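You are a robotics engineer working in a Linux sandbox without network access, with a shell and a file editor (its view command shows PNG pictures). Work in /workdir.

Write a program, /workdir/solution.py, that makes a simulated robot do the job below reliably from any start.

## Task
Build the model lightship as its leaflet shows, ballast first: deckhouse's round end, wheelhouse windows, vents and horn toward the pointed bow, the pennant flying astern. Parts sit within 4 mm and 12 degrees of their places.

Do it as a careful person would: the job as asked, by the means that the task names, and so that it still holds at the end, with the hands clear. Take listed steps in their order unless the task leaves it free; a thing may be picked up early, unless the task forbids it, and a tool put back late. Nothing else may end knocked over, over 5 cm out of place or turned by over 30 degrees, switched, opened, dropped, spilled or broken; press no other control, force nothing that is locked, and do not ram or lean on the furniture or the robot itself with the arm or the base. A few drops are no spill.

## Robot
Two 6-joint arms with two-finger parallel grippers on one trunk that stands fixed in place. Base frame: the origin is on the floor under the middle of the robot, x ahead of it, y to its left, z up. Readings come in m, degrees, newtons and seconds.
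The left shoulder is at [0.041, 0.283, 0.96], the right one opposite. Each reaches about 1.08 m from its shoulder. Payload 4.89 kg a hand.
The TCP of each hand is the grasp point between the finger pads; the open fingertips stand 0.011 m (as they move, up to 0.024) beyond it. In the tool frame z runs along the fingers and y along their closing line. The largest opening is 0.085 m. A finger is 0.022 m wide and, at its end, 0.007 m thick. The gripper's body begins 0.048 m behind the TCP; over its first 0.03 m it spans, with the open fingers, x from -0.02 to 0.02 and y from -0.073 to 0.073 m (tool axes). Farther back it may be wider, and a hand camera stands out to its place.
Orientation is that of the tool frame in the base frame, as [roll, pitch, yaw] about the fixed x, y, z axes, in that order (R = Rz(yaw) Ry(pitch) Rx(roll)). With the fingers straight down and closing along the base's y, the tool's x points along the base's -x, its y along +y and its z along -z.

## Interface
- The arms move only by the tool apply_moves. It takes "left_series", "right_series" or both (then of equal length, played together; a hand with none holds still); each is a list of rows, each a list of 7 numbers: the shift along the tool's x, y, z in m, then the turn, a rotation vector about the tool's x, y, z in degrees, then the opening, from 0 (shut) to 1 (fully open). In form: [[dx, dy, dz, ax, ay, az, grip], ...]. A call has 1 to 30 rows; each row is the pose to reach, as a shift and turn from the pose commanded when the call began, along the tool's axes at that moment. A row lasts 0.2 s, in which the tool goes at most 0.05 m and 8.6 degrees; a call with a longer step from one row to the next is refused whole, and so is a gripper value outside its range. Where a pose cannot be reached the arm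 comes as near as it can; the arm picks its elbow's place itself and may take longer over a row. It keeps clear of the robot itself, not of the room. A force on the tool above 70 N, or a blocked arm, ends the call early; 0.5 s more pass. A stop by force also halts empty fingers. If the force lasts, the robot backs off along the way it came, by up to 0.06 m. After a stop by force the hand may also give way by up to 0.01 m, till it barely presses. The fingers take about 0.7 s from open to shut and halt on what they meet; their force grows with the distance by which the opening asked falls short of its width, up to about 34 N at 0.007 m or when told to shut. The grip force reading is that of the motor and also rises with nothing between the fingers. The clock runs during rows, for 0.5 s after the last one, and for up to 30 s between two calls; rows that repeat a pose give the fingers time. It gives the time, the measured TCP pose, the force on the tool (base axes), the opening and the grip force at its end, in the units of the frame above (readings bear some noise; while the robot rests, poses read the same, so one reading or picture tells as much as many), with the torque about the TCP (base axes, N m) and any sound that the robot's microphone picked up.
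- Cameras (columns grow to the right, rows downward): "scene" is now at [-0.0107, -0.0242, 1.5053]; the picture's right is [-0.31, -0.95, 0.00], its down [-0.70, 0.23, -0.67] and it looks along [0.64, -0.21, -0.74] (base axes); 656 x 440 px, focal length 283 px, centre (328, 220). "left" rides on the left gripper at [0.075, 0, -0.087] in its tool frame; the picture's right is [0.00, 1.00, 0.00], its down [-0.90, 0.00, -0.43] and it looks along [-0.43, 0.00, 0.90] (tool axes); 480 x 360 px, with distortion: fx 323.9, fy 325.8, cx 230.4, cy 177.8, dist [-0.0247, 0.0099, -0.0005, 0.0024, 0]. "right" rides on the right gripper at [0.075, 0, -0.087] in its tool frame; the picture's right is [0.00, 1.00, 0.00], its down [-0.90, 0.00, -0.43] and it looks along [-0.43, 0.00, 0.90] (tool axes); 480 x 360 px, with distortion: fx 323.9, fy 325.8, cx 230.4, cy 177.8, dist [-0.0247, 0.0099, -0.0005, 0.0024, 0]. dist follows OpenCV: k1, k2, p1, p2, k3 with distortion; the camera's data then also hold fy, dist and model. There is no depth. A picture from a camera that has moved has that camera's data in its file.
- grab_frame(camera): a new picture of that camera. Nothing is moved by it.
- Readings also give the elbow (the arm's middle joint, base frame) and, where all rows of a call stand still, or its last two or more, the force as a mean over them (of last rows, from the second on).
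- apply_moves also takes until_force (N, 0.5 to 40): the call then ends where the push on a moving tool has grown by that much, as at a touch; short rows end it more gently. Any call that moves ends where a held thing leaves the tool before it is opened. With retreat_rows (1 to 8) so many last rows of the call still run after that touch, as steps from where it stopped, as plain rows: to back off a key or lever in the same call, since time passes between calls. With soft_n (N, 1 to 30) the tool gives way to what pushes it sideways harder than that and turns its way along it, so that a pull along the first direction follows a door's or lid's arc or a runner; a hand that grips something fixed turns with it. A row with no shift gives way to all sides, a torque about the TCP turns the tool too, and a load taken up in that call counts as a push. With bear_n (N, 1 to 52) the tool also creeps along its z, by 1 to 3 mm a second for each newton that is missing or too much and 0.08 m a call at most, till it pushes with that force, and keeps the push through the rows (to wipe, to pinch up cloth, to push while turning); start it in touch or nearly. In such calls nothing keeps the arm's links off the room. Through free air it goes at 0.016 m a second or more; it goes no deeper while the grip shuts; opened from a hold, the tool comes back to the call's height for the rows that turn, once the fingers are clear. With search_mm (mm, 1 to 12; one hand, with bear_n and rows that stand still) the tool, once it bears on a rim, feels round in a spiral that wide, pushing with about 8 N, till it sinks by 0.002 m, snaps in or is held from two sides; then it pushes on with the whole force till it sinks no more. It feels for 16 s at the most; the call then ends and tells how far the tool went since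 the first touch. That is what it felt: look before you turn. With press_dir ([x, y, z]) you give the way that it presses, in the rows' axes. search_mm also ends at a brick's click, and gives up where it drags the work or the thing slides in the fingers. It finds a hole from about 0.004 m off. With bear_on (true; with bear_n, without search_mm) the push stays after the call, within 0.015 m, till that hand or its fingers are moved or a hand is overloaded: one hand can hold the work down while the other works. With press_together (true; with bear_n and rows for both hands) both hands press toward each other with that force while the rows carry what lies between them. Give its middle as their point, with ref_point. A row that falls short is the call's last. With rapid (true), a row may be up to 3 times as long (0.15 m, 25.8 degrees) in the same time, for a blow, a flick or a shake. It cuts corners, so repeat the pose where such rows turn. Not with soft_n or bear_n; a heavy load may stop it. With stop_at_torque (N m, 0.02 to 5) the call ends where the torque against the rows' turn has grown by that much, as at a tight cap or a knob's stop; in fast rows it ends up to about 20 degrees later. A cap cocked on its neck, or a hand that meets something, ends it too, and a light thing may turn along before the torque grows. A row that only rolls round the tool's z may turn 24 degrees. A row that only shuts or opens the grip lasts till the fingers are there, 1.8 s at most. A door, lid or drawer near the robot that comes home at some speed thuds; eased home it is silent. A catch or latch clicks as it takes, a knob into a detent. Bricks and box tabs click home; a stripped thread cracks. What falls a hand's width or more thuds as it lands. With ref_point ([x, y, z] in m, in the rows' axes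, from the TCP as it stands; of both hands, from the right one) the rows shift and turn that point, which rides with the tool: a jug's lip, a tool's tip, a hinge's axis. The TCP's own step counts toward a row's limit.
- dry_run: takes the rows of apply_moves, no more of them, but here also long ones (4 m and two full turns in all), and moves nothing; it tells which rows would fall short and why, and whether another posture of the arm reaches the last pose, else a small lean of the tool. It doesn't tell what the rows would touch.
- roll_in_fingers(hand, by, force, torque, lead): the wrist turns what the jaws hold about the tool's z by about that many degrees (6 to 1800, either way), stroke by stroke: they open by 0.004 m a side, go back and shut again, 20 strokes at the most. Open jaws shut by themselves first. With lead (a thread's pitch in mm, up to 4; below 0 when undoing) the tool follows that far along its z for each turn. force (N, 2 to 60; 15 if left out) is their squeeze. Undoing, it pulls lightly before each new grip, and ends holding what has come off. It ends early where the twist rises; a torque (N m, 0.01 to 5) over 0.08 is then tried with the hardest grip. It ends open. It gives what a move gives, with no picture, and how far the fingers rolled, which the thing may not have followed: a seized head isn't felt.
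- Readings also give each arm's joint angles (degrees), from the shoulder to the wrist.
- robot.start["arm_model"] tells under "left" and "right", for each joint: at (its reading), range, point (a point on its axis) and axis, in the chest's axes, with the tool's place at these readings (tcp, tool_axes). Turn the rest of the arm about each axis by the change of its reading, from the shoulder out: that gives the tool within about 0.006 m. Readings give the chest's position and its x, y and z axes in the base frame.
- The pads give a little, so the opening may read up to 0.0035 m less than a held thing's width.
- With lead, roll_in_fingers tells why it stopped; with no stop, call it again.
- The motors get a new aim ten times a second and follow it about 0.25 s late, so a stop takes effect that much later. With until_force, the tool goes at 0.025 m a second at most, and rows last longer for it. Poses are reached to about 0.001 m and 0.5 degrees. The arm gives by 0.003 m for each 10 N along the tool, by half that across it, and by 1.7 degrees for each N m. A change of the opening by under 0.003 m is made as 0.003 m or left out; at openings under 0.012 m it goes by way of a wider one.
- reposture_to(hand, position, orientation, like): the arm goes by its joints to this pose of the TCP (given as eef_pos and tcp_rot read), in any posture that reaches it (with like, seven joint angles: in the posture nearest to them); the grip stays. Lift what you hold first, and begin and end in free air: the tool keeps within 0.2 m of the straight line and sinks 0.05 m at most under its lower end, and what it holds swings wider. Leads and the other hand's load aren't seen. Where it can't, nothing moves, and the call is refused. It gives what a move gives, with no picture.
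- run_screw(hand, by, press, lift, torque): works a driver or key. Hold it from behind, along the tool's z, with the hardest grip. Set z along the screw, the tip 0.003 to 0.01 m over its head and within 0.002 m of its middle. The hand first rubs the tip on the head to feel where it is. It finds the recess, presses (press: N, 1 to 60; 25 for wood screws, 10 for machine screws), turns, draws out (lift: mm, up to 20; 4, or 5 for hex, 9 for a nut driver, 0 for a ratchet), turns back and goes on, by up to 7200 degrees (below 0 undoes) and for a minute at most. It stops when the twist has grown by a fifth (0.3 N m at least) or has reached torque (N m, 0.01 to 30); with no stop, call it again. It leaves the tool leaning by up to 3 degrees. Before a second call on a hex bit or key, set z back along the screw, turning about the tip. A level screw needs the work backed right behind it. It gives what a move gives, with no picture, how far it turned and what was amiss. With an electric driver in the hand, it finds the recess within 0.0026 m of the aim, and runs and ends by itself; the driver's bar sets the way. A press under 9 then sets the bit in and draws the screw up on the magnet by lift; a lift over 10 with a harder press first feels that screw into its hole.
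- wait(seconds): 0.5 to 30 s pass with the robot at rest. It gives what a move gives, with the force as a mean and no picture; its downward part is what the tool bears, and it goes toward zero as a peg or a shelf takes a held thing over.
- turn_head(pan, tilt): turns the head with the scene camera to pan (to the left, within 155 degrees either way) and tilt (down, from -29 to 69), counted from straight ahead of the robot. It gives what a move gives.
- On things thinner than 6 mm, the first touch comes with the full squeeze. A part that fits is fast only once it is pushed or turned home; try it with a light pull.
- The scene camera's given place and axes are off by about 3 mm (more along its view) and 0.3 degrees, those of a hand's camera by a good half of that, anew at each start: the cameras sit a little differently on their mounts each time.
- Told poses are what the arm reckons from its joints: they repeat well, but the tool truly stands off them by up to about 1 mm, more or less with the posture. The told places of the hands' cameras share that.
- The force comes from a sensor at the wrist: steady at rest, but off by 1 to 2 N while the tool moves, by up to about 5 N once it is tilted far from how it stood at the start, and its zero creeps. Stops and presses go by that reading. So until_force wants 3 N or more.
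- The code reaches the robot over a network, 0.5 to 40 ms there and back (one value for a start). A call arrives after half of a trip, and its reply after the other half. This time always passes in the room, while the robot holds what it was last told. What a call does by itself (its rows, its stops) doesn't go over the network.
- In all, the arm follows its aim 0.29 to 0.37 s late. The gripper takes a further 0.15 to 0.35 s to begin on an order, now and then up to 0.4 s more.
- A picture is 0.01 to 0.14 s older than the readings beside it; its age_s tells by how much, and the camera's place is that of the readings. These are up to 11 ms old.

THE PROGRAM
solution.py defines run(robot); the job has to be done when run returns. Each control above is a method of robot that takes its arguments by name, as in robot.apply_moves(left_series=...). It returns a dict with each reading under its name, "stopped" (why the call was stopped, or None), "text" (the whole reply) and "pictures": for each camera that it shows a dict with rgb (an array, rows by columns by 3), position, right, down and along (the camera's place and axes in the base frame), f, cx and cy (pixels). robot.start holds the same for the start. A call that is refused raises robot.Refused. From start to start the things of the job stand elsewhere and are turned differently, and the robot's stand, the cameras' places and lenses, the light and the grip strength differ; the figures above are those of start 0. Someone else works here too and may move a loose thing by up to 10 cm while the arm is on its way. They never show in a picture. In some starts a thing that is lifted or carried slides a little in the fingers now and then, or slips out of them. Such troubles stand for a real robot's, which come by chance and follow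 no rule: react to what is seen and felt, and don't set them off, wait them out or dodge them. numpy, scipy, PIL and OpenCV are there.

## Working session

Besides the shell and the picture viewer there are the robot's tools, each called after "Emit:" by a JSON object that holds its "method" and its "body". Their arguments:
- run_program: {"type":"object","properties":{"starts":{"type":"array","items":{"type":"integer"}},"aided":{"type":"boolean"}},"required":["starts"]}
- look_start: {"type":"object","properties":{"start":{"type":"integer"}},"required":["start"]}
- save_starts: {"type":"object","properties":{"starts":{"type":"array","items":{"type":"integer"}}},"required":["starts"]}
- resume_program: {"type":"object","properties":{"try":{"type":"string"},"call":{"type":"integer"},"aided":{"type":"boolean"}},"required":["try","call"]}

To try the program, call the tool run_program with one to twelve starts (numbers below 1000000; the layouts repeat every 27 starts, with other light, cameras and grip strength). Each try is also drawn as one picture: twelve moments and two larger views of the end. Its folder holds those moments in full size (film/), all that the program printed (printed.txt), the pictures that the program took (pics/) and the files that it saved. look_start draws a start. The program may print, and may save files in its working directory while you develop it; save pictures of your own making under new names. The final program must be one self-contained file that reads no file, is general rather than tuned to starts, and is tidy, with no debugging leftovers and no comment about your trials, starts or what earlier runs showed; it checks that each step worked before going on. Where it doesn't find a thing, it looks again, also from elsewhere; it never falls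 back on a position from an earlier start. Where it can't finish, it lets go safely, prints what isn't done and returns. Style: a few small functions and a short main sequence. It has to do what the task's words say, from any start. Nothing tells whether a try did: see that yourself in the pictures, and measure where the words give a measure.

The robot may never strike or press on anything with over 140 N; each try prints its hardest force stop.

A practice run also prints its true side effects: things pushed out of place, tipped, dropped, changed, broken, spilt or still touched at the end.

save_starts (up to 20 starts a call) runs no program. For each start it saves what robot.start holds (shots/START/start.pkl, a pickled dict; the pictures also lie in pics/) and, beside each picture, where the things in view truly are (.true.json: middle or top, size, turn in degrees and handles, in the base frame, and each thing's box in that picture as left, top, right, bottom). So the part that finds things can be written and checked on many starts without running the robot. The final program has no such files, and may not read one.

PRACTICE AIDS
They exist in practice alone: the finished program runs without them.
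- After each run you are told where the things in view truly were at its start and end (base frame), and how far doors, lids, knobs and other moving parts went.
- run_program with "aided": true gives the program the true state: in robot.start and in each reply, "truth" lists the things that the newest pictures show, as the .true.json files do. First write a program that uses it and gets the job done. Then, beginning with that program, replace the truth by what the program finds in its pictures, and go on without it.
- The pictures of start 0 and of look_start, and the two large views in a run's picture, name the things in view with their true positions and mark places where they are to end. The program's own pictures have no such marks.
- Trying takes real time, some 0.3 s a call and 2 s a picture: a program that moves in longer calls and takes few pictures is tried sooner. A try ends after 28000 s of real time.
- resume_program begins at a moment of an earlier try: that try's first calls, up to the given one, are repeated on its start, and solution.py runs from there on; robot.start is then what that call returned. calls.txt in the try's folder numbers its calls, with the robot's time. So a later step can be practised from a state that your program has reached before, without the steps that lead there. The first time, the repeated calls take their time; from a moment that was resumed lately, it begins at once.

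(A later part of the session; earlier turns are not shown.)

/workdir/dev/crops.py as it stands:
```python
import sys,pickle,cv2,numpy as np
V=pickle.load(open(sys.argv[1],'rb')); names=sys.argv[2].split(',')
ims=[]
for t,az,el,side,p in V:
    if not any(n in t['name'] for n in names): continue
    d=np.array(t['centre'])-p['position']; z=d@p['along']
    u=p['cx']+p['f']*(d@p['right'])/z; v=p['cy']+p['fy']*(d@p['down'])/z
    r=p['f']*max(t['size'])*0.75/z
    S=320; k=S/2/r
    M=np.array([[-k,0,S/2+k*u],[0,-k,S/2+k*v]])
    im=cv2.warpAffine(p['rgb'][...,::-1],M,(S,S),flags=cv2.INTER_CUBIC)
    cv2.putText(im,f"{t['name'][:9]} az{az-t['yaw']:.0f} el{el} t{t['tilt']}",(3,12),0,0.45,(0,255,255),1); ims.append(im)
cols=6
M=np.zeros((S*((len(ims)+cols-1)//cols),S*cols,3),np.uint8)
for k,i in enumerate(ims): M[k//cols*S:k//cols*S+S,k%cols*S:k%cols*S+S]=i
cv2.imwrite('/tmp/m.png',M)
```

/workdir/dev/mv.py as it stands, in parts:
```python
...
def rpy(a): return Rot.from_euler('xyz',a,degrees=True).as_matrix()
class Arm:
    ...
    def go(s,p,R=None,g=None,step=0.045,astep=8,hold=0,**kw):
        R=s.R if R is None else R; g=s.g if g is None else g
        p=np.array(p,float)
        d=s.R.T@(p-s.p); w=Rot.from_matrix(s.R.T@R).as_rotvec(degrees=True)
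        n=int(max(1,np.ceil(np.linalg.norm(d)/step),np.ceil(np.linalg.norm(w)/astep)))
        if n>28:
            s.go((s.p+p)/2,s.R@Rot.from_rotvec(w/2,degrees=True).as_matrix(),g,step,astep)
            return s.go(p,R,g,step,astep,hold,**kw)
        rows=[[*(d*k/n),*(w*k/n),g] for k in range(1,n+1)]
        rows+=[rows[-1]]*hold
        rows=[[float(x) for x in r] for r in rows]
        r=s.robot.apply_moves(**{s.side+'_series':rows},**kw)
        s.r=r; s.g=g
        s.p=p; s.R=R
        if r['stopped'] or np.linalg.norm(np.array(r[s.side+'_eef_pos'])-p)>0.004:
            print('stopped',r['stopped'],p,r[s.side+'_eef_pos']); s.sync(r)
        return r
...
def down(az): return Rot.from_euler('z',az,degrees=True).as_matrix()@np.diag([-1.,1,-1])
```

View /tmp/m.png

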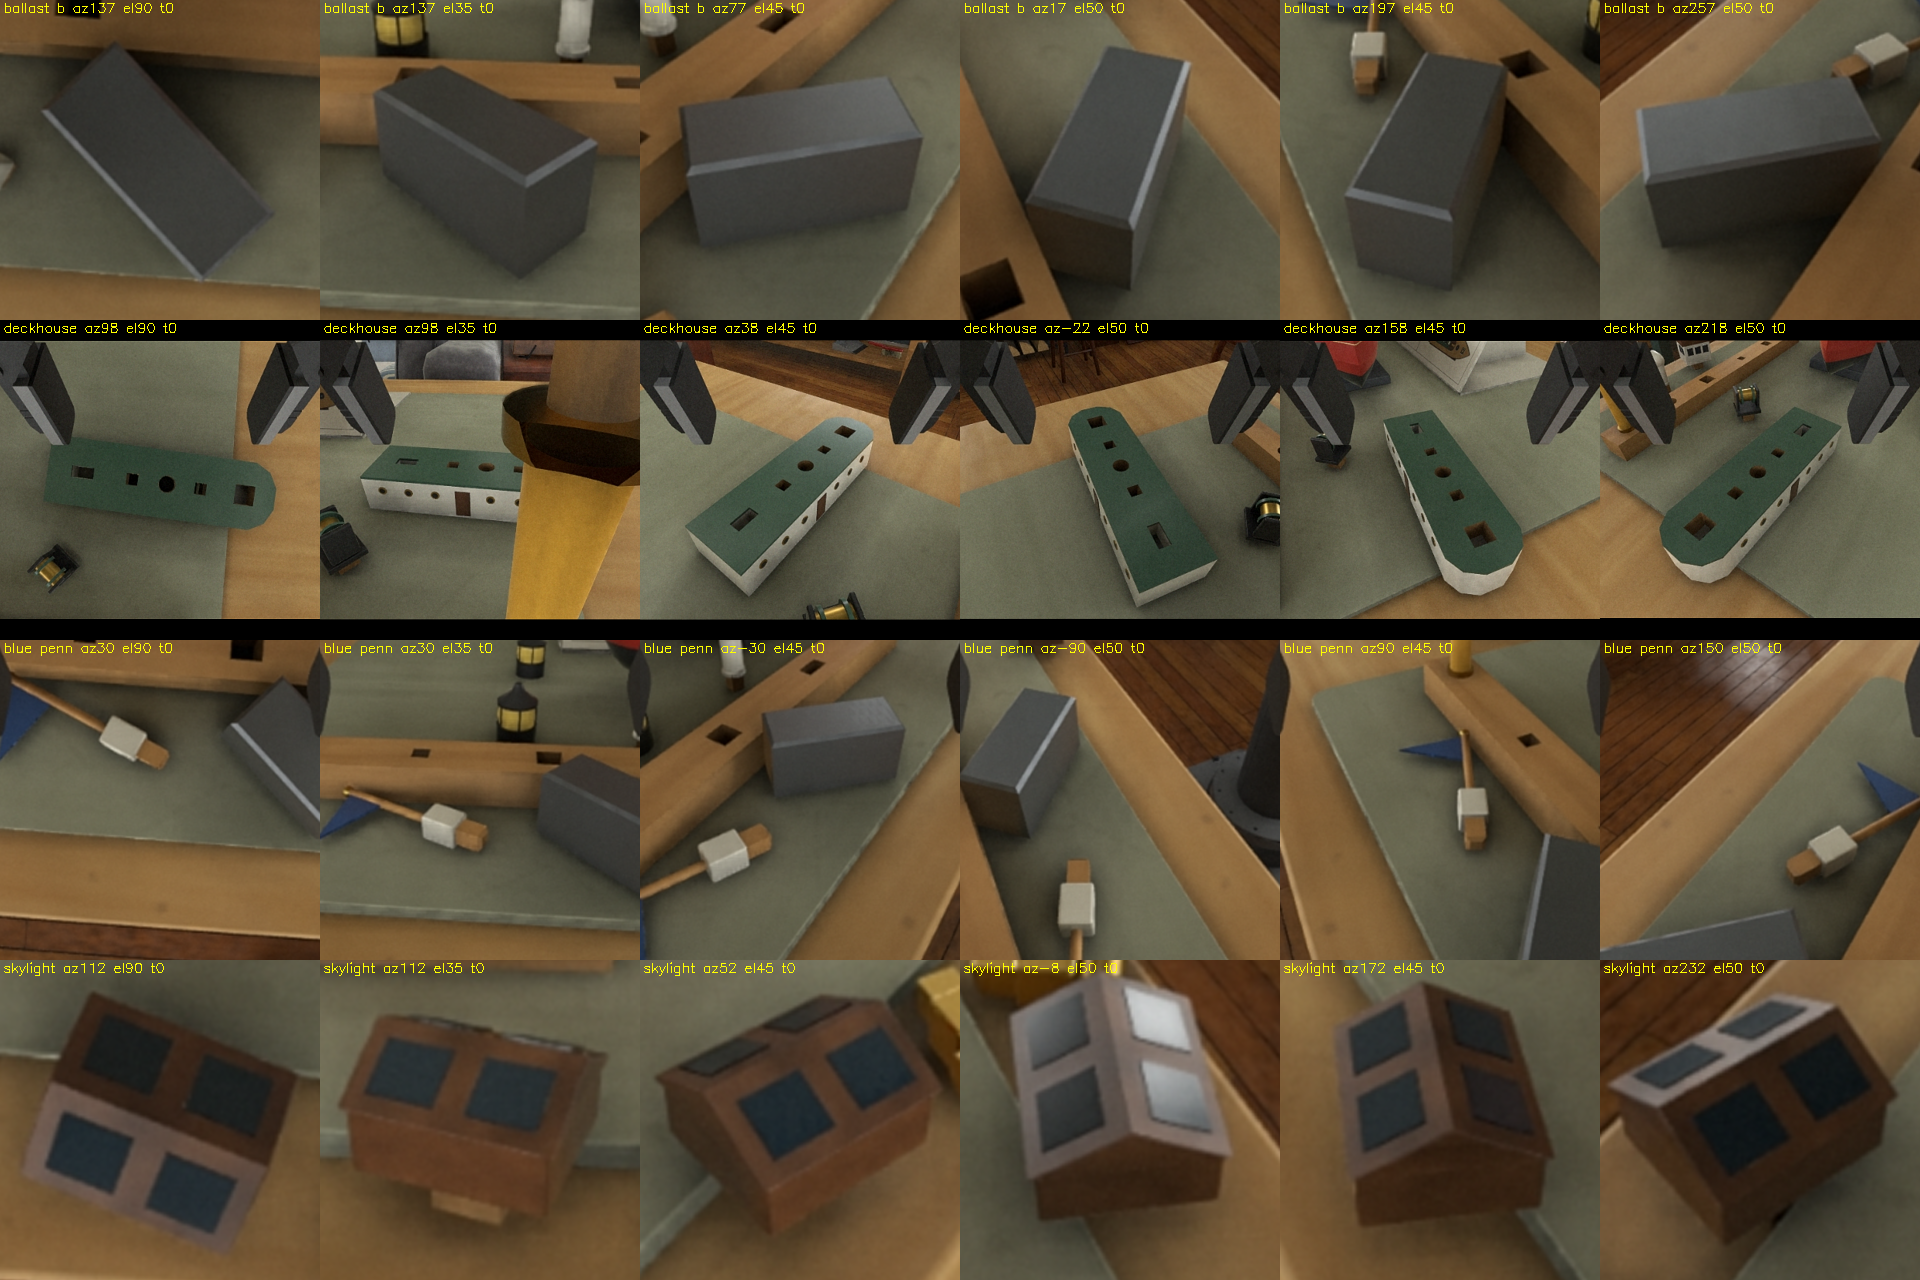

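```bash
cd /workdir; python3 dev/crops.py runs/006_start10/views.pkl lifeboat,cowl,funnel,wheel; cp /tmp/m.png /tmp/m2.png;  python3 dev/crops.py runs/006_start10/views.pkl horn,windlass,lantern
```

```text
(no output)
```

View /tmp/m2.png

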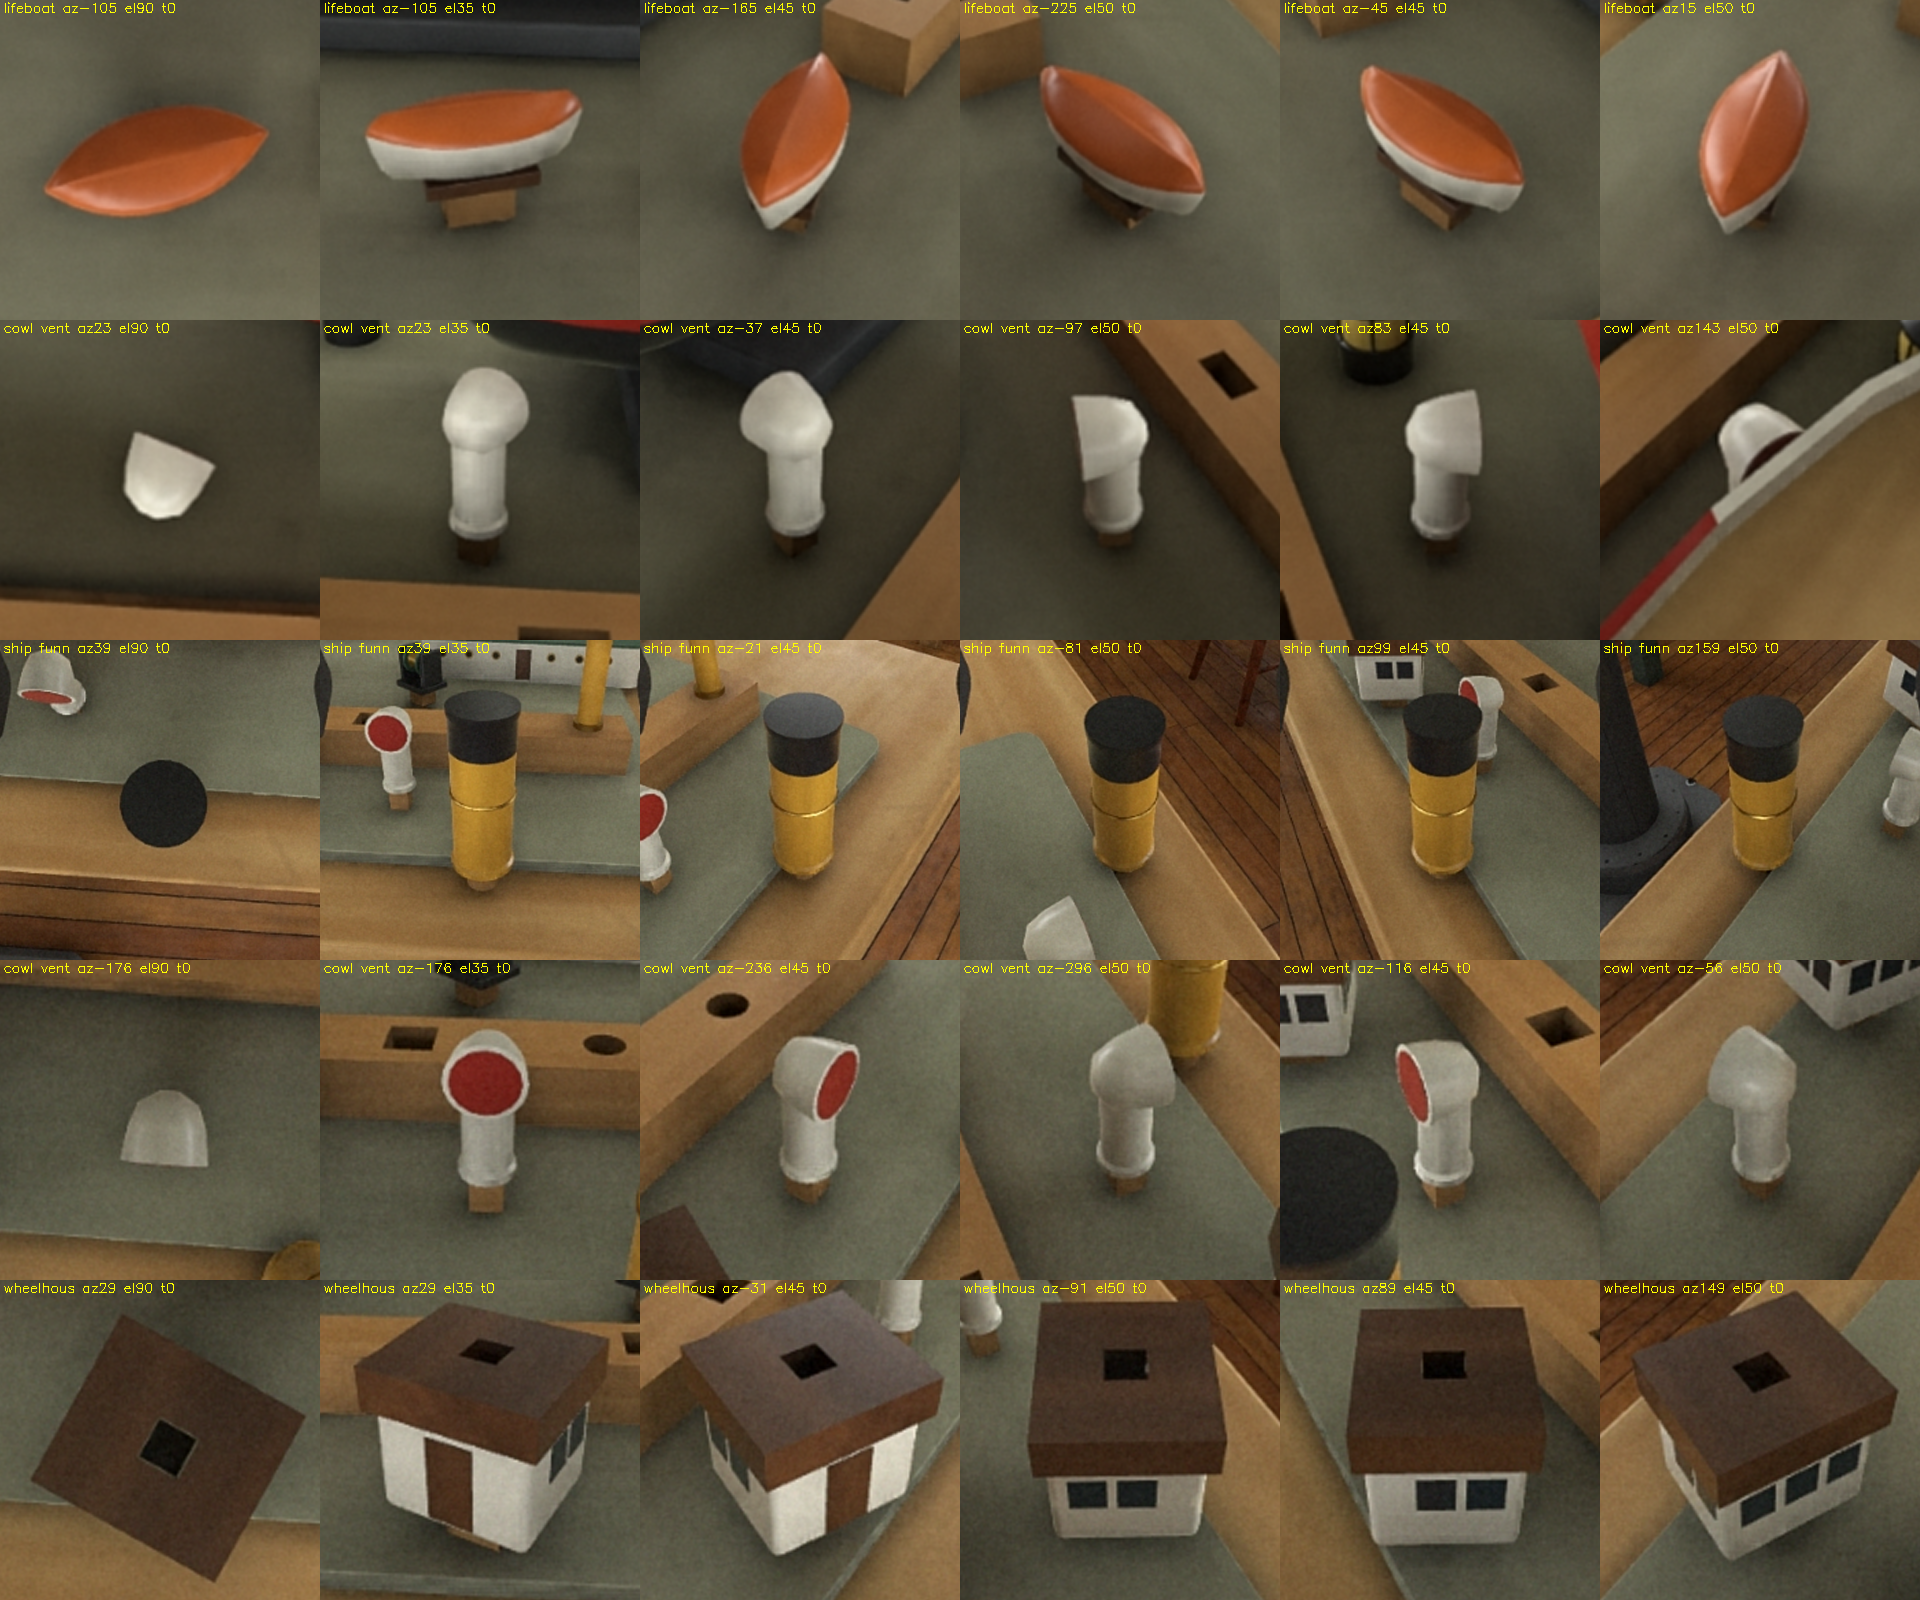

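View /tmp/m.png

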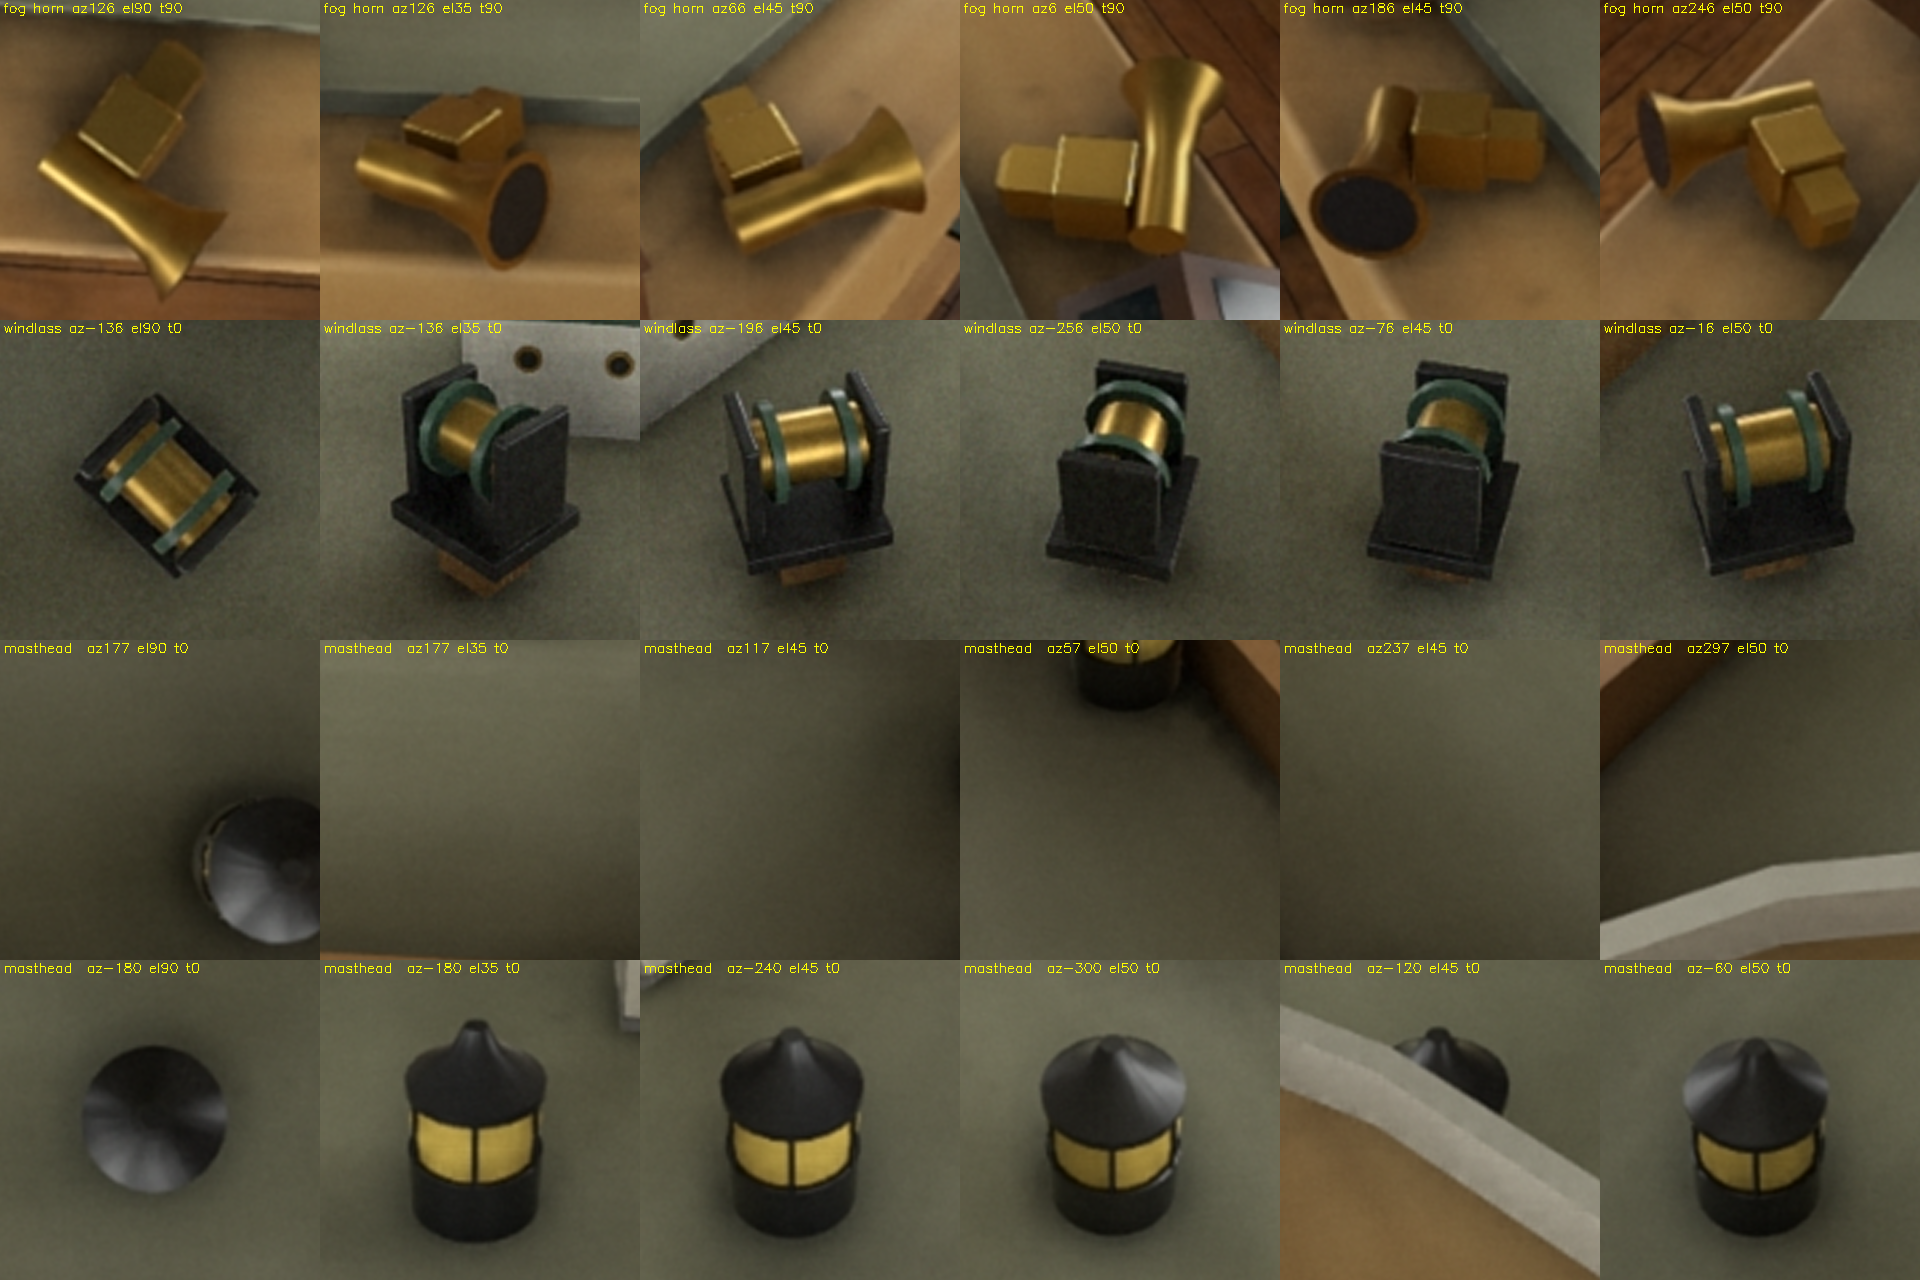

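```bash
cd /workdir; cat > solution.py <<'E'
import sys,os,time,pickle
sys.path.insert(0,'/workdir/dev')
from mv import *
def ax(a,d): return Rot.from_euler(a,d,degrees=True).as_matrix()
def run(robot):
    A={'left':Arm(robot,'left'),'right':Arm(robot,'right')}
    A['left'].go([0.5,0.45,1.1]); A['right'].go([0.5,-0.45,1.1])
    out=[]; done=set()
    for t in sorted(robot.start['truth'],key=lambda t:-t.get('size',[0,0,0])[2]):
        if 'size' not in t or 'lightship' in t['name'] or t['name'] in done: continue
        done.add(t['name'])
        c=np.array(t['centre']); sg=1 if c[1]>0 else -1
        a=A['left' if sg>0 else 'right']; b=A['right' if sg>0 else 'left']
        az=(t['yaw']+90)%180-90
        top=t['foot_top_z'][1]
        dep={'deckhouse':0.02,'mast':0.025,'ship funnel':0.015,'blue pennant':0.02,'masthead lantern':0.018,'skylight':0.016,'lifeboat':0.012,'cowl vent':0.012}.get(t['name'],0.012)
        g=min(1,(t['size'][1]+0.02)/0.085)
        P=np.array([c[0],c[1],top-dep+0.024])
        a.go([c[0],c[1],1.0],down(az),g)
        a.go(P+[0,0,0.02],hold=1); a.go(P,step=0.01,hold=2)
        r=a.go(P,g=0,hold=5); w=r[a.side+'_grip_width']
        print(t['name'],'width',w,r[a.side+'_grasp_force'],r[a.side+'_force'])
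        T=np.eye(4); T[:3,:3]=ax('z',t['yaw']); T[:3,3]=c
        G=np.eye(4); G[:3,:3]=rpy(r[a.side+'_tcp_rot']); G[:3,3]=r[a.side+'_eef_pos']
        rel=np.linalg.inv(G)@T
        def snap(cam,tag):
            r=robot.wait(seconds=0.5); G=np.eye(4); G[:3,:3]=rpy(r[a.side+'_tcp_rot']); G[:3,3]=r[a.side+'_eef_pos']
            f=robot.grab_frame(camera=cam.side); out.append((t,tag,G@rel,G,w,f['pictures'][cam.side],[x for x in f['truth'] if x['name']==t['name']]))
        a.go([c[0],c[1],1.0]); snap(a,'own')
        a.go([0.6,sg*0.2,1.02],down(0))
        H=ax('x',-sg*90)@down(0)
        C=np.array([0.6,0,1.02]); d=0.15 if t['name'] not in('deckhouse','mast') else 0.21
        a.go(C-H@rel[:3,3],H)
        Rb=down(-sg*90)@ax('y',25.5)
        Pb=C+[0,0,d]-Rb@np.array([0.075,0,-0.087])
        b.go([0.6,-sg*0.3,1.2],Rb); b.go(Pb)
        for roll in (0,-90*sg,-180*sg,90*sg):
            if roll==90*sg: a.go(a.p,H@ax('z',-90*sg))
            Hr=H@ax('z',roll*0.999)
            if t['name']=='deckhouse' and roll not in(90,-90): continue
            a.go(C-Hr@rel[:3,3],Hr); snap(b,f'roll{roll}')
        Hr=ax('x',-sg*45)@H@ax('z',90*sg)
        a.go(C-[0,0,0.02]-Hr@rel[:3,3],Hr); snap(b,'under')
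        b.go([0.55,-sg*0.3,1.2]); b.go([0.5,-sg*0.45,1.1],down(0))
        a.go([0.6,sg*0.15,1.05],H); a.go([0.6,sg*0.2,1.05],down(0))
        a.go([c[0],c[1],1.0],down(az)); a.go(P+[0,0,0.02]); a.go(P+[0,0,0.0005],step=0.01,hold=2); a.go(a.p,g=g,hold=5)
        a.go([c[0],c[1],1.0]); a.go([0.5,sg*0.45,1.1],down(0),1)
        pickle.dump(out,open('views.pkl','wb'))
E
```

```text
(no output)
```

Emit:
{"method": "run_program", "body": {"starts": [24], "aided": true}}

```text
start 24: the program ran to its end; ended at 716 s after 546 calls; force stops 0; side effects: none; picture: runs/007_start24/film.png
truly, at the start (base frame, m): ballast block middle [0.799, 0.234, 0.762], turned -55.0 degrees; deckhouse middle [0.944, -0.382, 0.761], turned 76.0 degrees; blue pennant middle [0.608, 0.199, 0.783], turned 15.0 degrees; skylight middle [0.631, 0.264, 0.762], turned 116.0 degrees; mast middle [0.66, 0.333, 0.814], turned -85.0 degrees; lifeboat middle [0.615, 0.035, 0.762], turned -149.0 degrees; cowl vent middle [0.639, 0.115, 0.77], turned 33.0 degrees; ship funnel middle [0.722, -0.463, 0.776], turned 62.0 degrees; wheelhouse middle [0.637, -0.155, 0.77], turned 160.0 degrees; mast middle [0.725, -0.415, 0.815], turned -85.0 degrees; fog horn middle [0.742, -0.374, 0.764], turned -106.0 degrees; windlass middle [0.655, -0.335, 0.764], turned -142.0 degrees; masthead lantern middle [0.88, 0.31, 0.764], turned 82.0 degrees; masthead lantern middle [0.873, 0.192, 0.764], turned 103.0 degrees; lightship hull middle [0.812, -0.026, 0.791], turned -85.0 degrees
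truly, at the end (base frame, m): ballast block middle [0.772, 0.205, 0.762], turned -66.0 degrees; deckhouse middle [0.803, -0.427, 0.761], turned 65.0 degrees; blue pennant middle [0.548, 0.098, 0.752], turned -9.0 degrees; skylight middle [0.614, 0.265, 0.762], turned 103.0 degrees; mast middle [0.654, 0.327, 0.814], turned -80.0 degrees; lifeboat middle [0.554, 0.042, 0.762], turned -159.0 degrees; cowl vent middle [0.602, 0.13, 0.753], turned 35.0 degrees; ship funnel middle [0.689, -0.49, 0.751], turned -75.0 degrees; cowl vent middle [0.819, -0.206, 0.753], turned -104.0 degrees; wheelhouse middle [0.543, -0.148, 0.77], turned 144.0 degrees; mast middle [0.58, -0.419, 0.814], turned -109.0 degrees; fog horn middle [0.622, -0.398, 0.753], turned -136.0 degrees; windlass middle [0.527, -0.329, 0.764], turned -152.0 degrees; masthead lantern middle [0.865, 0.264, 0.764], turned 72.0 degrees; blue child t-shirt middle [0.746, 0.521, 0.762], its own corners (two of the hem, then the upper outer ends) [[0.698, 0.493, 0.743], [0.75, 0.527, 0.742], [0.784, 0.462, 0.741], [0.693, 0.631, 0.741]], the middle of its top edge [0.788, 0.559, 0.742], 22% lying open
w 11 (right hand): the arm was blocked (forearm on something outside); the commanded pose is now the measured one [ 0.51127422 -0.05066313  0.73782765] [0.6076, -0.1666, 0.8546]
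stopped None [0.5  0.45 1.1 ] [0.5153, 0.4099, 1.1268]
stopped None [ 0.6  -0.2   1.05] [0.6013, -0.1638, 1.0501]
stopped None [ 0.944 -0.382  1.   ] [0.7247, -0.2418, 1.0323]
stopped None [ 0.944 -0.382  0.8  ] [0.7254, -0.2429, 1.0291]
stopped None [ 0.8347  -0.31245  0.9048 ] [0.7272, -0.2455, 1.0254]
stopped None [ 0.8356  -0.31375  0.90295] [0.7287, -0.2473, 1.0214]
stopped None [ 0.83635 -0.31465  0.90095] [0.7295, -0.2484, 1.0194]
stopped None [ 0.83675 -0.3152   0.89995] [0.7308, -0.2497, 1.016]
stopped None [ 0.8374  -0.31585  0.89825] [0.7319, -0.2515, 1.0129]
stopped None [ 0.83795 -0.31675  0.8967 ] [0.7329, -0.2529, 1.0113]
stopped None [ 0.83845 -0.31745  0.8959 ] [0.7344, -0.2553, 1.0078]
stopped None [ 0.8392  -0.31865  0.89415] [0.7353, -0.2557, 1.0046]
stopped None [ 0.83965 -0.31885  0.89255] [0.7364, -0.2575, 1.002]
stopped None [ 0.8402  -0.31975  0.89125] [0.7373, -0.2586, 1.0]
stopped None [ 0.84065 -0.3203   0.89025] [0.7387, -0.2601, 0.9971]
stopped None [ 0.84135 -0.32105  0.8888 ] [0.7399, -0.2616, 0.994]
stopped None [ 0.84195 -0.3218   0.88725] [0.7405, -0.2631, 0.9913]
stopped None [ 0.84225 -0.32255  0.8859 ] [0.7414, -0.2649, 0.9891]
stopped None [ 0.8427  -0.32345  0.8848 ] [0.7422, -0.2661, 0.9856]
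stopped None [ 0.8431  -0.32405  0.88305] [0.7437, -0.2673, 0.9836]
stopped None [ 0.84385 -0.32465  0.88205] [0.7444, -0.269, 0.9805]
stopped None [ 0.8442 -0.3255  0.8805] [0.7447, -0.2704, 0.9783]
stopped None [ 0.84435 -0.3262   0.8794 ] [0.7469, -0.2718, 0.9755]
stopped None [ 0.84545 -0.3269   0.878  ] [0.7467, -0.2729, 0.9738]
stopped None [ 0.84535 -0.32745  0.87715] [0.7479, -0.2738, 0.972]
stopped None [ 0.84595 -0.3279   0.87625] [0.7486, -0.2742, 0.9699]
stopped None [ 0.8463 -0.3281  0.8752] [0.7495, -0.2753, 0.9686]
stopped None [ 0.84675 -0.32865  0.87455] [0.7496, -0.2765, 0.9671]
stopped None [ 0.8468  -0.32925  0.8738 ] [0.7502, -0.2774, 0.9648]
stopped None [ 0.8471  -0.3297   0.87265] [0.751, -0.2785, 0.9635]
stopped None [ 0.8475  -0.33025  0.872  ] [0.7517, -0.2784, 0.9621]
stopped None [ 0.84785 -0.3302   0.8713 ] [0.7521, -0.2798, 0.9599]
stopped None [ 0.84805 -0.3309   0.8702 ] [0.7526, -0.2811, 0.9578]
stopped None [ 0.944  -0.382   0.7805] [0.7534, -0.2822, 0.9566]
stopped None [ 0.944 -0.382  1.   ] [0.7533, -0.2822, 0.9565]
```

```bash
cd /workdir; head -30 runs/007_start24/printed.txt | cut -c1-220; grep width runs/007_start24/printed.txt
```

```text
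mast width 0.0157 26.6 [0.3, -0.3, 0.3]
stopped None [0.59986763 0.06639983 1.02012457] [0.5997, 0.0704, 1.0201]
stopped None [0.60013218 0.04686354 0.95296   ] [0.6001, 0.066, 1.0199]
blue pennant width 0.0013 19.3 [0.3, -0.3, 0.3]
stopped stopped in row 4 (left hand): the arm was blocked (forearm on something outside); the commanded pose is now the measured one [0.59956993 0.02893499 0.97080956] [0.6133, 0.035, 1.0358]
stopped None [0.6  0.2  1.05] [0.6006, 0.1634, 1.0508]
stopped None [0.608 0.199 1.   ] [0.601, 0.165, 1.0508]
stopped None [0.608 0.199 0.844] [0.6027, 0.1705, 1.031]
stopped None [0.608  0.199  0.8245] [0.6032, 0.1743, 1.0128]
ship funnel width 0.0224 27.0 [1.0, 0.7, -0.4]
stopped None [0.6 0.3 1.2] [0.5179, 0.4258, 1.1165]
stopped None [0.6        0.03023943 1.05918675] [0.5186, 0.4222, 1.1163]
stopped None [ 0.60012403 -0.03215251  0.96695729] [0.599, -0.0335, 0.971]
stopped None [0.55 0.3  1.2 ] [0.5203, 0.416, 1.1212]
stopped None [ 0.6  -0.15  1.05] [0.603, -0.1494, 1.0455]
stopped None [ 0.6  -0.2   1.05] [0.6022, -0.1618, 1.0481]
stopped None [ 0.722 -0.463  0.841] [0.7238, -0.4634, 0.9214]
stopped None [ 0.722  -0.463   0.8215] [0.725, -0.4634, 0.9121]
stopped None [0.639 0.115 1.   ] [0.5009, 0.4504, 1.1013]
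stopped None [0.639 0.115 0.827] [0.5045, 0.4426, 1.0973]
stopped None [0.57175 0.2788  0.95215] [0.5078, 0.4359, 1.0932]
stopped None [0.5734  0.27545 0.9501 ] [0.5112, 0.4285, 1.0893]
stopped None [0.5751  0.27175 0.94815] [0.5154, 0.4218, 1.0846]
stopped None [0.5772 0.2684 0.9458] [0.5187, 0.4149, 1.0797]
stopped None [0.57885 0.26495 0.94335] [0.5221, 0.4084, 1.0757]
stopped None [0.58055 0.2617  0.94135] [0.5259, 0.4008, 1.0713]
stopped None [0.58245 0.2579  0.93915] [0.5297, 0.3944, 1.0661]
stopped None [0.58435 0.2547  0.93655] [0.5329, 0.3865, 1.0619]
stopped None [0.58595 0.25075 0.93445] [0.5364, 0.3798, 1.0571]
stopped None [0.5877  0.2474  0.93205] [0.5397, 0.3731, 1.0524]
mast width 0.0157 26.6 [0.3, -0.3, 0.3]
blue pennant width 0.0013 19.3 [0.3, -0.3, 0.3]
ship funnel width 0.0224 27.0 [1.0, 0.7, -0.4]
cowl vent width 0.0 21.6 [0.3, 0.6, 0.4]
wheelhouse width 0.0 22.1 [0.2, 0.1, -1.5]
windlass width 0.0 22.1 [0.3, 0.8, -0.8]
masthead lantern width 0.0 22.3 [-0.1, 0.2, 0.2]
fog horn width 0.0 22.1 [0.0, 1.5, -1.1]
ballast block width 0.0 20.1 [-0.2, -0.1, -0.1]
skylight width 0.0 20.6 [0.1, -0.3, 0.3]
lifeboat width 0.0 15.4 [-0.1, -0.1, 0.5]
deckhouse width 0.0 21.6 [0.3, 1.1, -1.0]
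```

View /workdir/runs/007_start24/film.png

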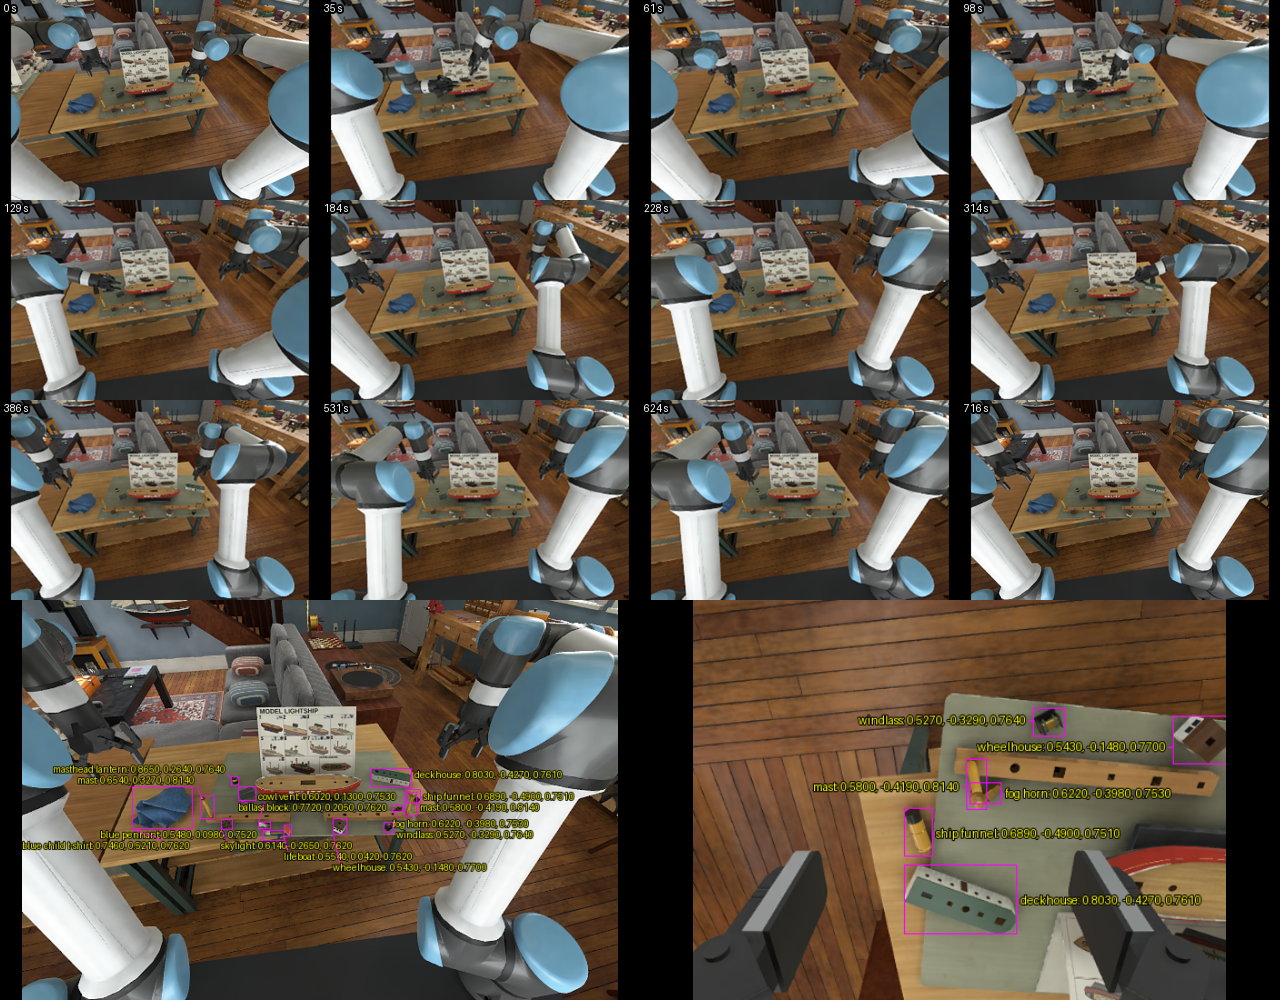

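```bash
cd /workdir
cat > dev/kin.py <<'E'
import numpy as np
def joints(side,T):
    """closed form; T (...,4,4)"""
    s=1 if side=='left' else -1
    z=T[...,:3,2]; W=T[...,:3,3]-0.242*z-np.array([0.06,0.42*s,0.96])
    r=np.hypot(W[...,0],W[...,1]); th=np.arctan2(W[...,1],W[...,0])+s*np.arcsin(np.clip(0.134/r,-1,1))
    u=np.stack([np.cos(th),np.sin(th),0*th],-1); n=np.stack([-np.sin(th),np.cos(th),0*th],-1)
    a=np.cross(z,n); sn=np.linalg.norm(a,axis=-1); a=a/sn[...,None]
    P=W-0.1*a; pu=(P*u).sum(-1); pz=P[...,2]; D=np.hypot(pu,pz)
    el=np.arccos(np.clip((D**2-0.425**2-0.392**2)/(2*0.425*0.392),-1,1))
    sh=np.arctan2(pu,pz)-np.arctan2(0.392*np.sin(el),0.425+0.392*np.cos(el))
    w1=sh+el+np.arctan2(a[...,2],(a*u).sum(-1))
    w2=np.arctan2(sn,-s*(z*n).sum(-1))
    x=T[...,:3,0]; y=T[...,:3,1]
    w3=-s*np.arctan2((y*a).sum(-1)*-1,-(x*a).sum(-1))
    return np.degrees(np.stack([-s*th,sh,el,w1,w2,w3],-1)),D
E
python3 - <<'E'
import sys,pickle; sys.path.insert(0,'dev')
from kin import *; from mv import *
def fk(m,q):
    T=np.eye(4)
    for i in range(7):
        if i==2: continue
        R=Rot.from_rotvec(np.array(m['axis'][i])*(q[i]-m['at'][i]),degrees=True).as_matrix(); p=np.array(m['point'][i])
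        E=np.eye(4);E[:3,:3]=R;E[:3,3]=p-R@p; T=T@E
    T0=np.eye(4);T0[:3,:3]=np.array(m['tool_axes']).T;T0[:3,3]=m['tcp']; T=T@T0; T[2,3]+=0.96; return T
np.set_printoptions(precision=1,suppress=True)
for st in (0,5,13):
  d=pickle.load(open(f'shots/{st}/start.pkl','rb'))
  for side in('left','right'):
    m=d['arm_model'][side]
    q=np.array(m['at'])+np.random.uniform(-40,40,7); q[2]=0
    print(side,np.delete(q,2),joints(side,fk(m,q))[0],m['point'][0],d['chest position'])
E
```

```text
left [ 46.  -38.9  69.5 113.9  65.2   4.6] [ 90.6 -29.6  70.  123.8 109.6  -9.7] [0.06, 0.42, 0.0] [-0.0001, -0.0, 0.96]
right [-20.7  10.9 106.1 137.  114.5  27.1] [-20.7  10.9 106.1 137.  114.5 -27.1] [0.06, -0.42, 0.0] [-0.0001, -0.0, 0.96]
left [-33.3   5.2 104.7  86.7 126.9  21.6] [-33.3   5.2 104.7  86.7 126.9 -21.6] [0.06, 0.42, 0.0] [-0.0, 0.0001, 0.9599]
right [-16.6  34.6  97.6 108.4  78.7  23.8] [-16.6  34.6  97.6 108.4  78.7 -23.8] [0.06, -0.42, 0.0] [-0.0, 0.0001, 0.9599]
left [ 24.2   4.   97.8 107.5  61.6 -25.1] [ 24.2   4.   97.8 107.6  61.6  25.1] [0.06, 0.42, 0.0] [-0.0, 0.0001, 0.9602]
right [-19.5  46.4 133.   97.6  66.9 -13. ] [-19.5  46.4 133.   97.6  66.9  13. ] [0.06, -0.42, 0.0] [-0.0, 0.0001, 0.9602]
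```

```bash
cd /workdir; sed -i 's/w3=-s\*np/w3=s*np/' dev/kin.py; python3 - <<'E'
import sys; sys.path.insert(0,'dev')
from kin import *; from mv import *
np.set_printoptions(precision=2,suppress=True)
def ax(a,d): return Rot.from_euler(a,d,degrees=True).as_matrix()
def viewer(C,az,el,d,roll):
    R=down(az)@ax('y',-(64.5-el))
    al=np.array([-0.43,0,0.903]); R=R@Rot.from_rotvec(al*roll,degrees=True).as_matrix()
    T=np.eye(4);T[:3,:3]=R;T[:3,3]=C-R@al*d-R@[0.075,0,-0.087]; return T
for side,sg in(('right',1),('left',-1)):
  for el in (0,-35):
    for roll in (0,90,-90):
      print(side,el,roll,joints(side,viewer(np.array([0.72,0,1.05]),sg*35,el,0.16,roll)))
E
cat > solution.py <<'E'
import sys,os,time,pickle
sys.path.insert(0,'/workdir/dev')
from mv import *
def ax(a,d): return Rot.from_euler(a,d,degrees=True).as_matrix()
def viewer(C,az,el,d,roll):
    R=down(az)@ax('y',-(64.5-el))
    al=np.array([-0.43,0,0.903]); R=R@Rot.from_rotvec(al*roll,degrees=True).as_matrix()
    return C-R@al*d-R@[0.075,0,-0.087],R
def run(robot):
    A={'left':Arm(robot,'left'),'right':Arm(robot,'right')}
    A['left'].go([0.5,0.45,1.1]); A['right'].go([0.5,-0.45,1.1])
    out=[]; done=set()
    for t in sorted(robot.start['truth'],key=lambda t:-t.get('size',[0,0,0])[2]):
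        if 'size' not in t or 'lightship' in t['name'] or t['name'] in done or 'ballast' in t['name']: continue
        done.add(t['name'])
        c=np.array(t['centre']); sg=1 if c[1]>0 else -1
        a=A['left' if sg>0 else 'right']; b=A['right' if sg>0 else 'left']
        az=(t['yaw']+90)%180-90
        top=t['foot_top_z'][1]
        dep={'deckhouse':0.02,'mast':0.025,'ship funnel':0.012,'blue pennant':0.012,'masthead lantern':0.018,'skylight':0.014,'lifeboat':0.010,'cowl vent':0.012}.get(t['name'],0.010)
        g=min(1,(t['size'][1]+0.02)/0.085)
        P=np.array([c[0],c[1],top-dep+0.024])
        a.go([c[0],c[1],0.95],down(az),g)
        a.go(P+[0,0,0.02],hold=1); a.go(P,step=0.01,hold=2)
        r=a.go(P,g=0,hold=5); w=r[a.side+'_grip_width']
        print(t['name'],'width',w,r[a.side+'_grasp_force'],r[a.side+'_force'])
        T=np.eye(4); T[:3,:3]=ax('z',t['yaw']); T[:3,3]=c
        G=np.eye(4); G[:3,:3]=rpy(r[a.side+'_tcp_rot']); G[:3,3]=r[a.side+'_eef_pos']
        rel=np.linalg.inv(G)@T
        def snap(cam,tag):
            r=robot.wait(seconds=0.5); G=np.eye(4); G[:3,:3]=rpy(r[a.side+'_tcp_rot']); G[:3,3]=r[a.side+'_eef_pos']
            f=robot.grab_frame(camera=cam.side); out.append((t,tag,G@rel,G,w,f['pictures'][cam.side],[x for x in f['truth'] if x['name']==t['name']]))
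        a.go([c[0],c[1],0.98]); snap(a,'own')
        C=np.array([0.72,0,1.05]); d=0.17 if t['name'] not in('deckhouse','mast') else 0.22
        v=sg*35
        a.go(C-down(v+90*sg)@rel[:3,3],down(v+90*sg))
        b.go(*viewer(C,v,0,d+0.1,0)); b.go(*viewer(C-[0,0,-0.015],v,0,d,0),g=1)
        for k in (90,0,-90):
            Hr=down(v+k*sg)
            if k==0: b.go(*viewer(C-[0,0,-0.015],v,0,d+0.0,0))
            a.go(C-Hr@rel[:3,3],Hr); snap(b,f'az{k}')
            if t['name']=='deckhouse':break
        b.go(*viewer(C-[0,0,-0.015],v,-30,d+0.01,0)); snap(b,'under')
        b.go(*viewer(C,v,0,d+0.1,0)); b.go([0.5,-sg*0.45,1.1],down(0))
        a.go([c[0],c[1],0.98],down(az)); a.go(P+[0,0,0.02]); a.go(P+[0,0,0.0005],step=0.01,hold=2); a.go(a.p,g=g,hold=5)
        a.go([c[0],c[1],0.98]); a.go([0.5,sg*0.45,1.1],down(0),1)
        pickle.dump(out,open('views.pkl','wb'))
E
```

```text
right 0 0 (array([ 16.08,  21.86, 109.54, 194.64,  72.98,  -8.4 ]), np.float64(0.47208825994673986))
right 0 90 (array([  2.46,  43.69, 100.32, 233.96,  32.  ,  89.98]), np.float64(0.5239994197658938))
right 0 -90 (array([ 31.16,  42.27, 103.58, 235.81, 111.63, -90.02]), np.float64(0.50603129009407))
right -35 0 (array([ 14.94,  45.8 , 106.8 , 252.7 ,  70.22,   3.45]), np.float64(0.487842407776621))
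right -35 90 (array([  5.08,  66.73,  72.07, 279.29,  42.13, 115.24]), np.float64(0.6609473838176569))
right -35 -90 (array([ 31.5 ,  65.62,  79.54, 269.24, 112.58, -87.84]), np.float64(0.6283105110209515))
left 0 0 (array([ 16.08,  21.86, 109.54, 194.64,  72.98,  -8.4 ]), np.float64(0.47208825994673986))
left 0 90 (array([ 31.16,  42.27, 103.58, 235.81, 111.63, -90.02]), np.float64(0.50603129009407))
left 0 -90 (array([  2.46,  43.69, 100.32, 233.96,  32.  ,  89.98]), np.float64(0.5239994197658938))
left -35 0 (array([ 14.94,  45.8 , 106.8 , 252.7 ,  70.22,   3.45]), np.float64(0.487842407776621))
left -35 90 (array([ 31.5 ,  65.62,  79.54, 269.24, 112.58, -87.84]), np.float64(0.6283105110209515))
left -35 -90 (array([  5.08,  66.73,  72.07, 279.29,  42.13, 115.24]), np.float64(0.6609473838176569))
```

```bash
cd /workdir; sed -i 's/d=0.17 if/d=0.185 if/' solution.py; sed -i "s/print('stopped',r\['stopped'\],p,r\[s.side+'_eef_pos'\]); s.sync(r)/print('stopped',r['stopped'],p,r[s.side+'_eef_pos']); s.sync(r); s.bad=getattr(s,'bad',0)+1; assert s.bad<8/" dev/mv.py
```

```text
(no output)
```

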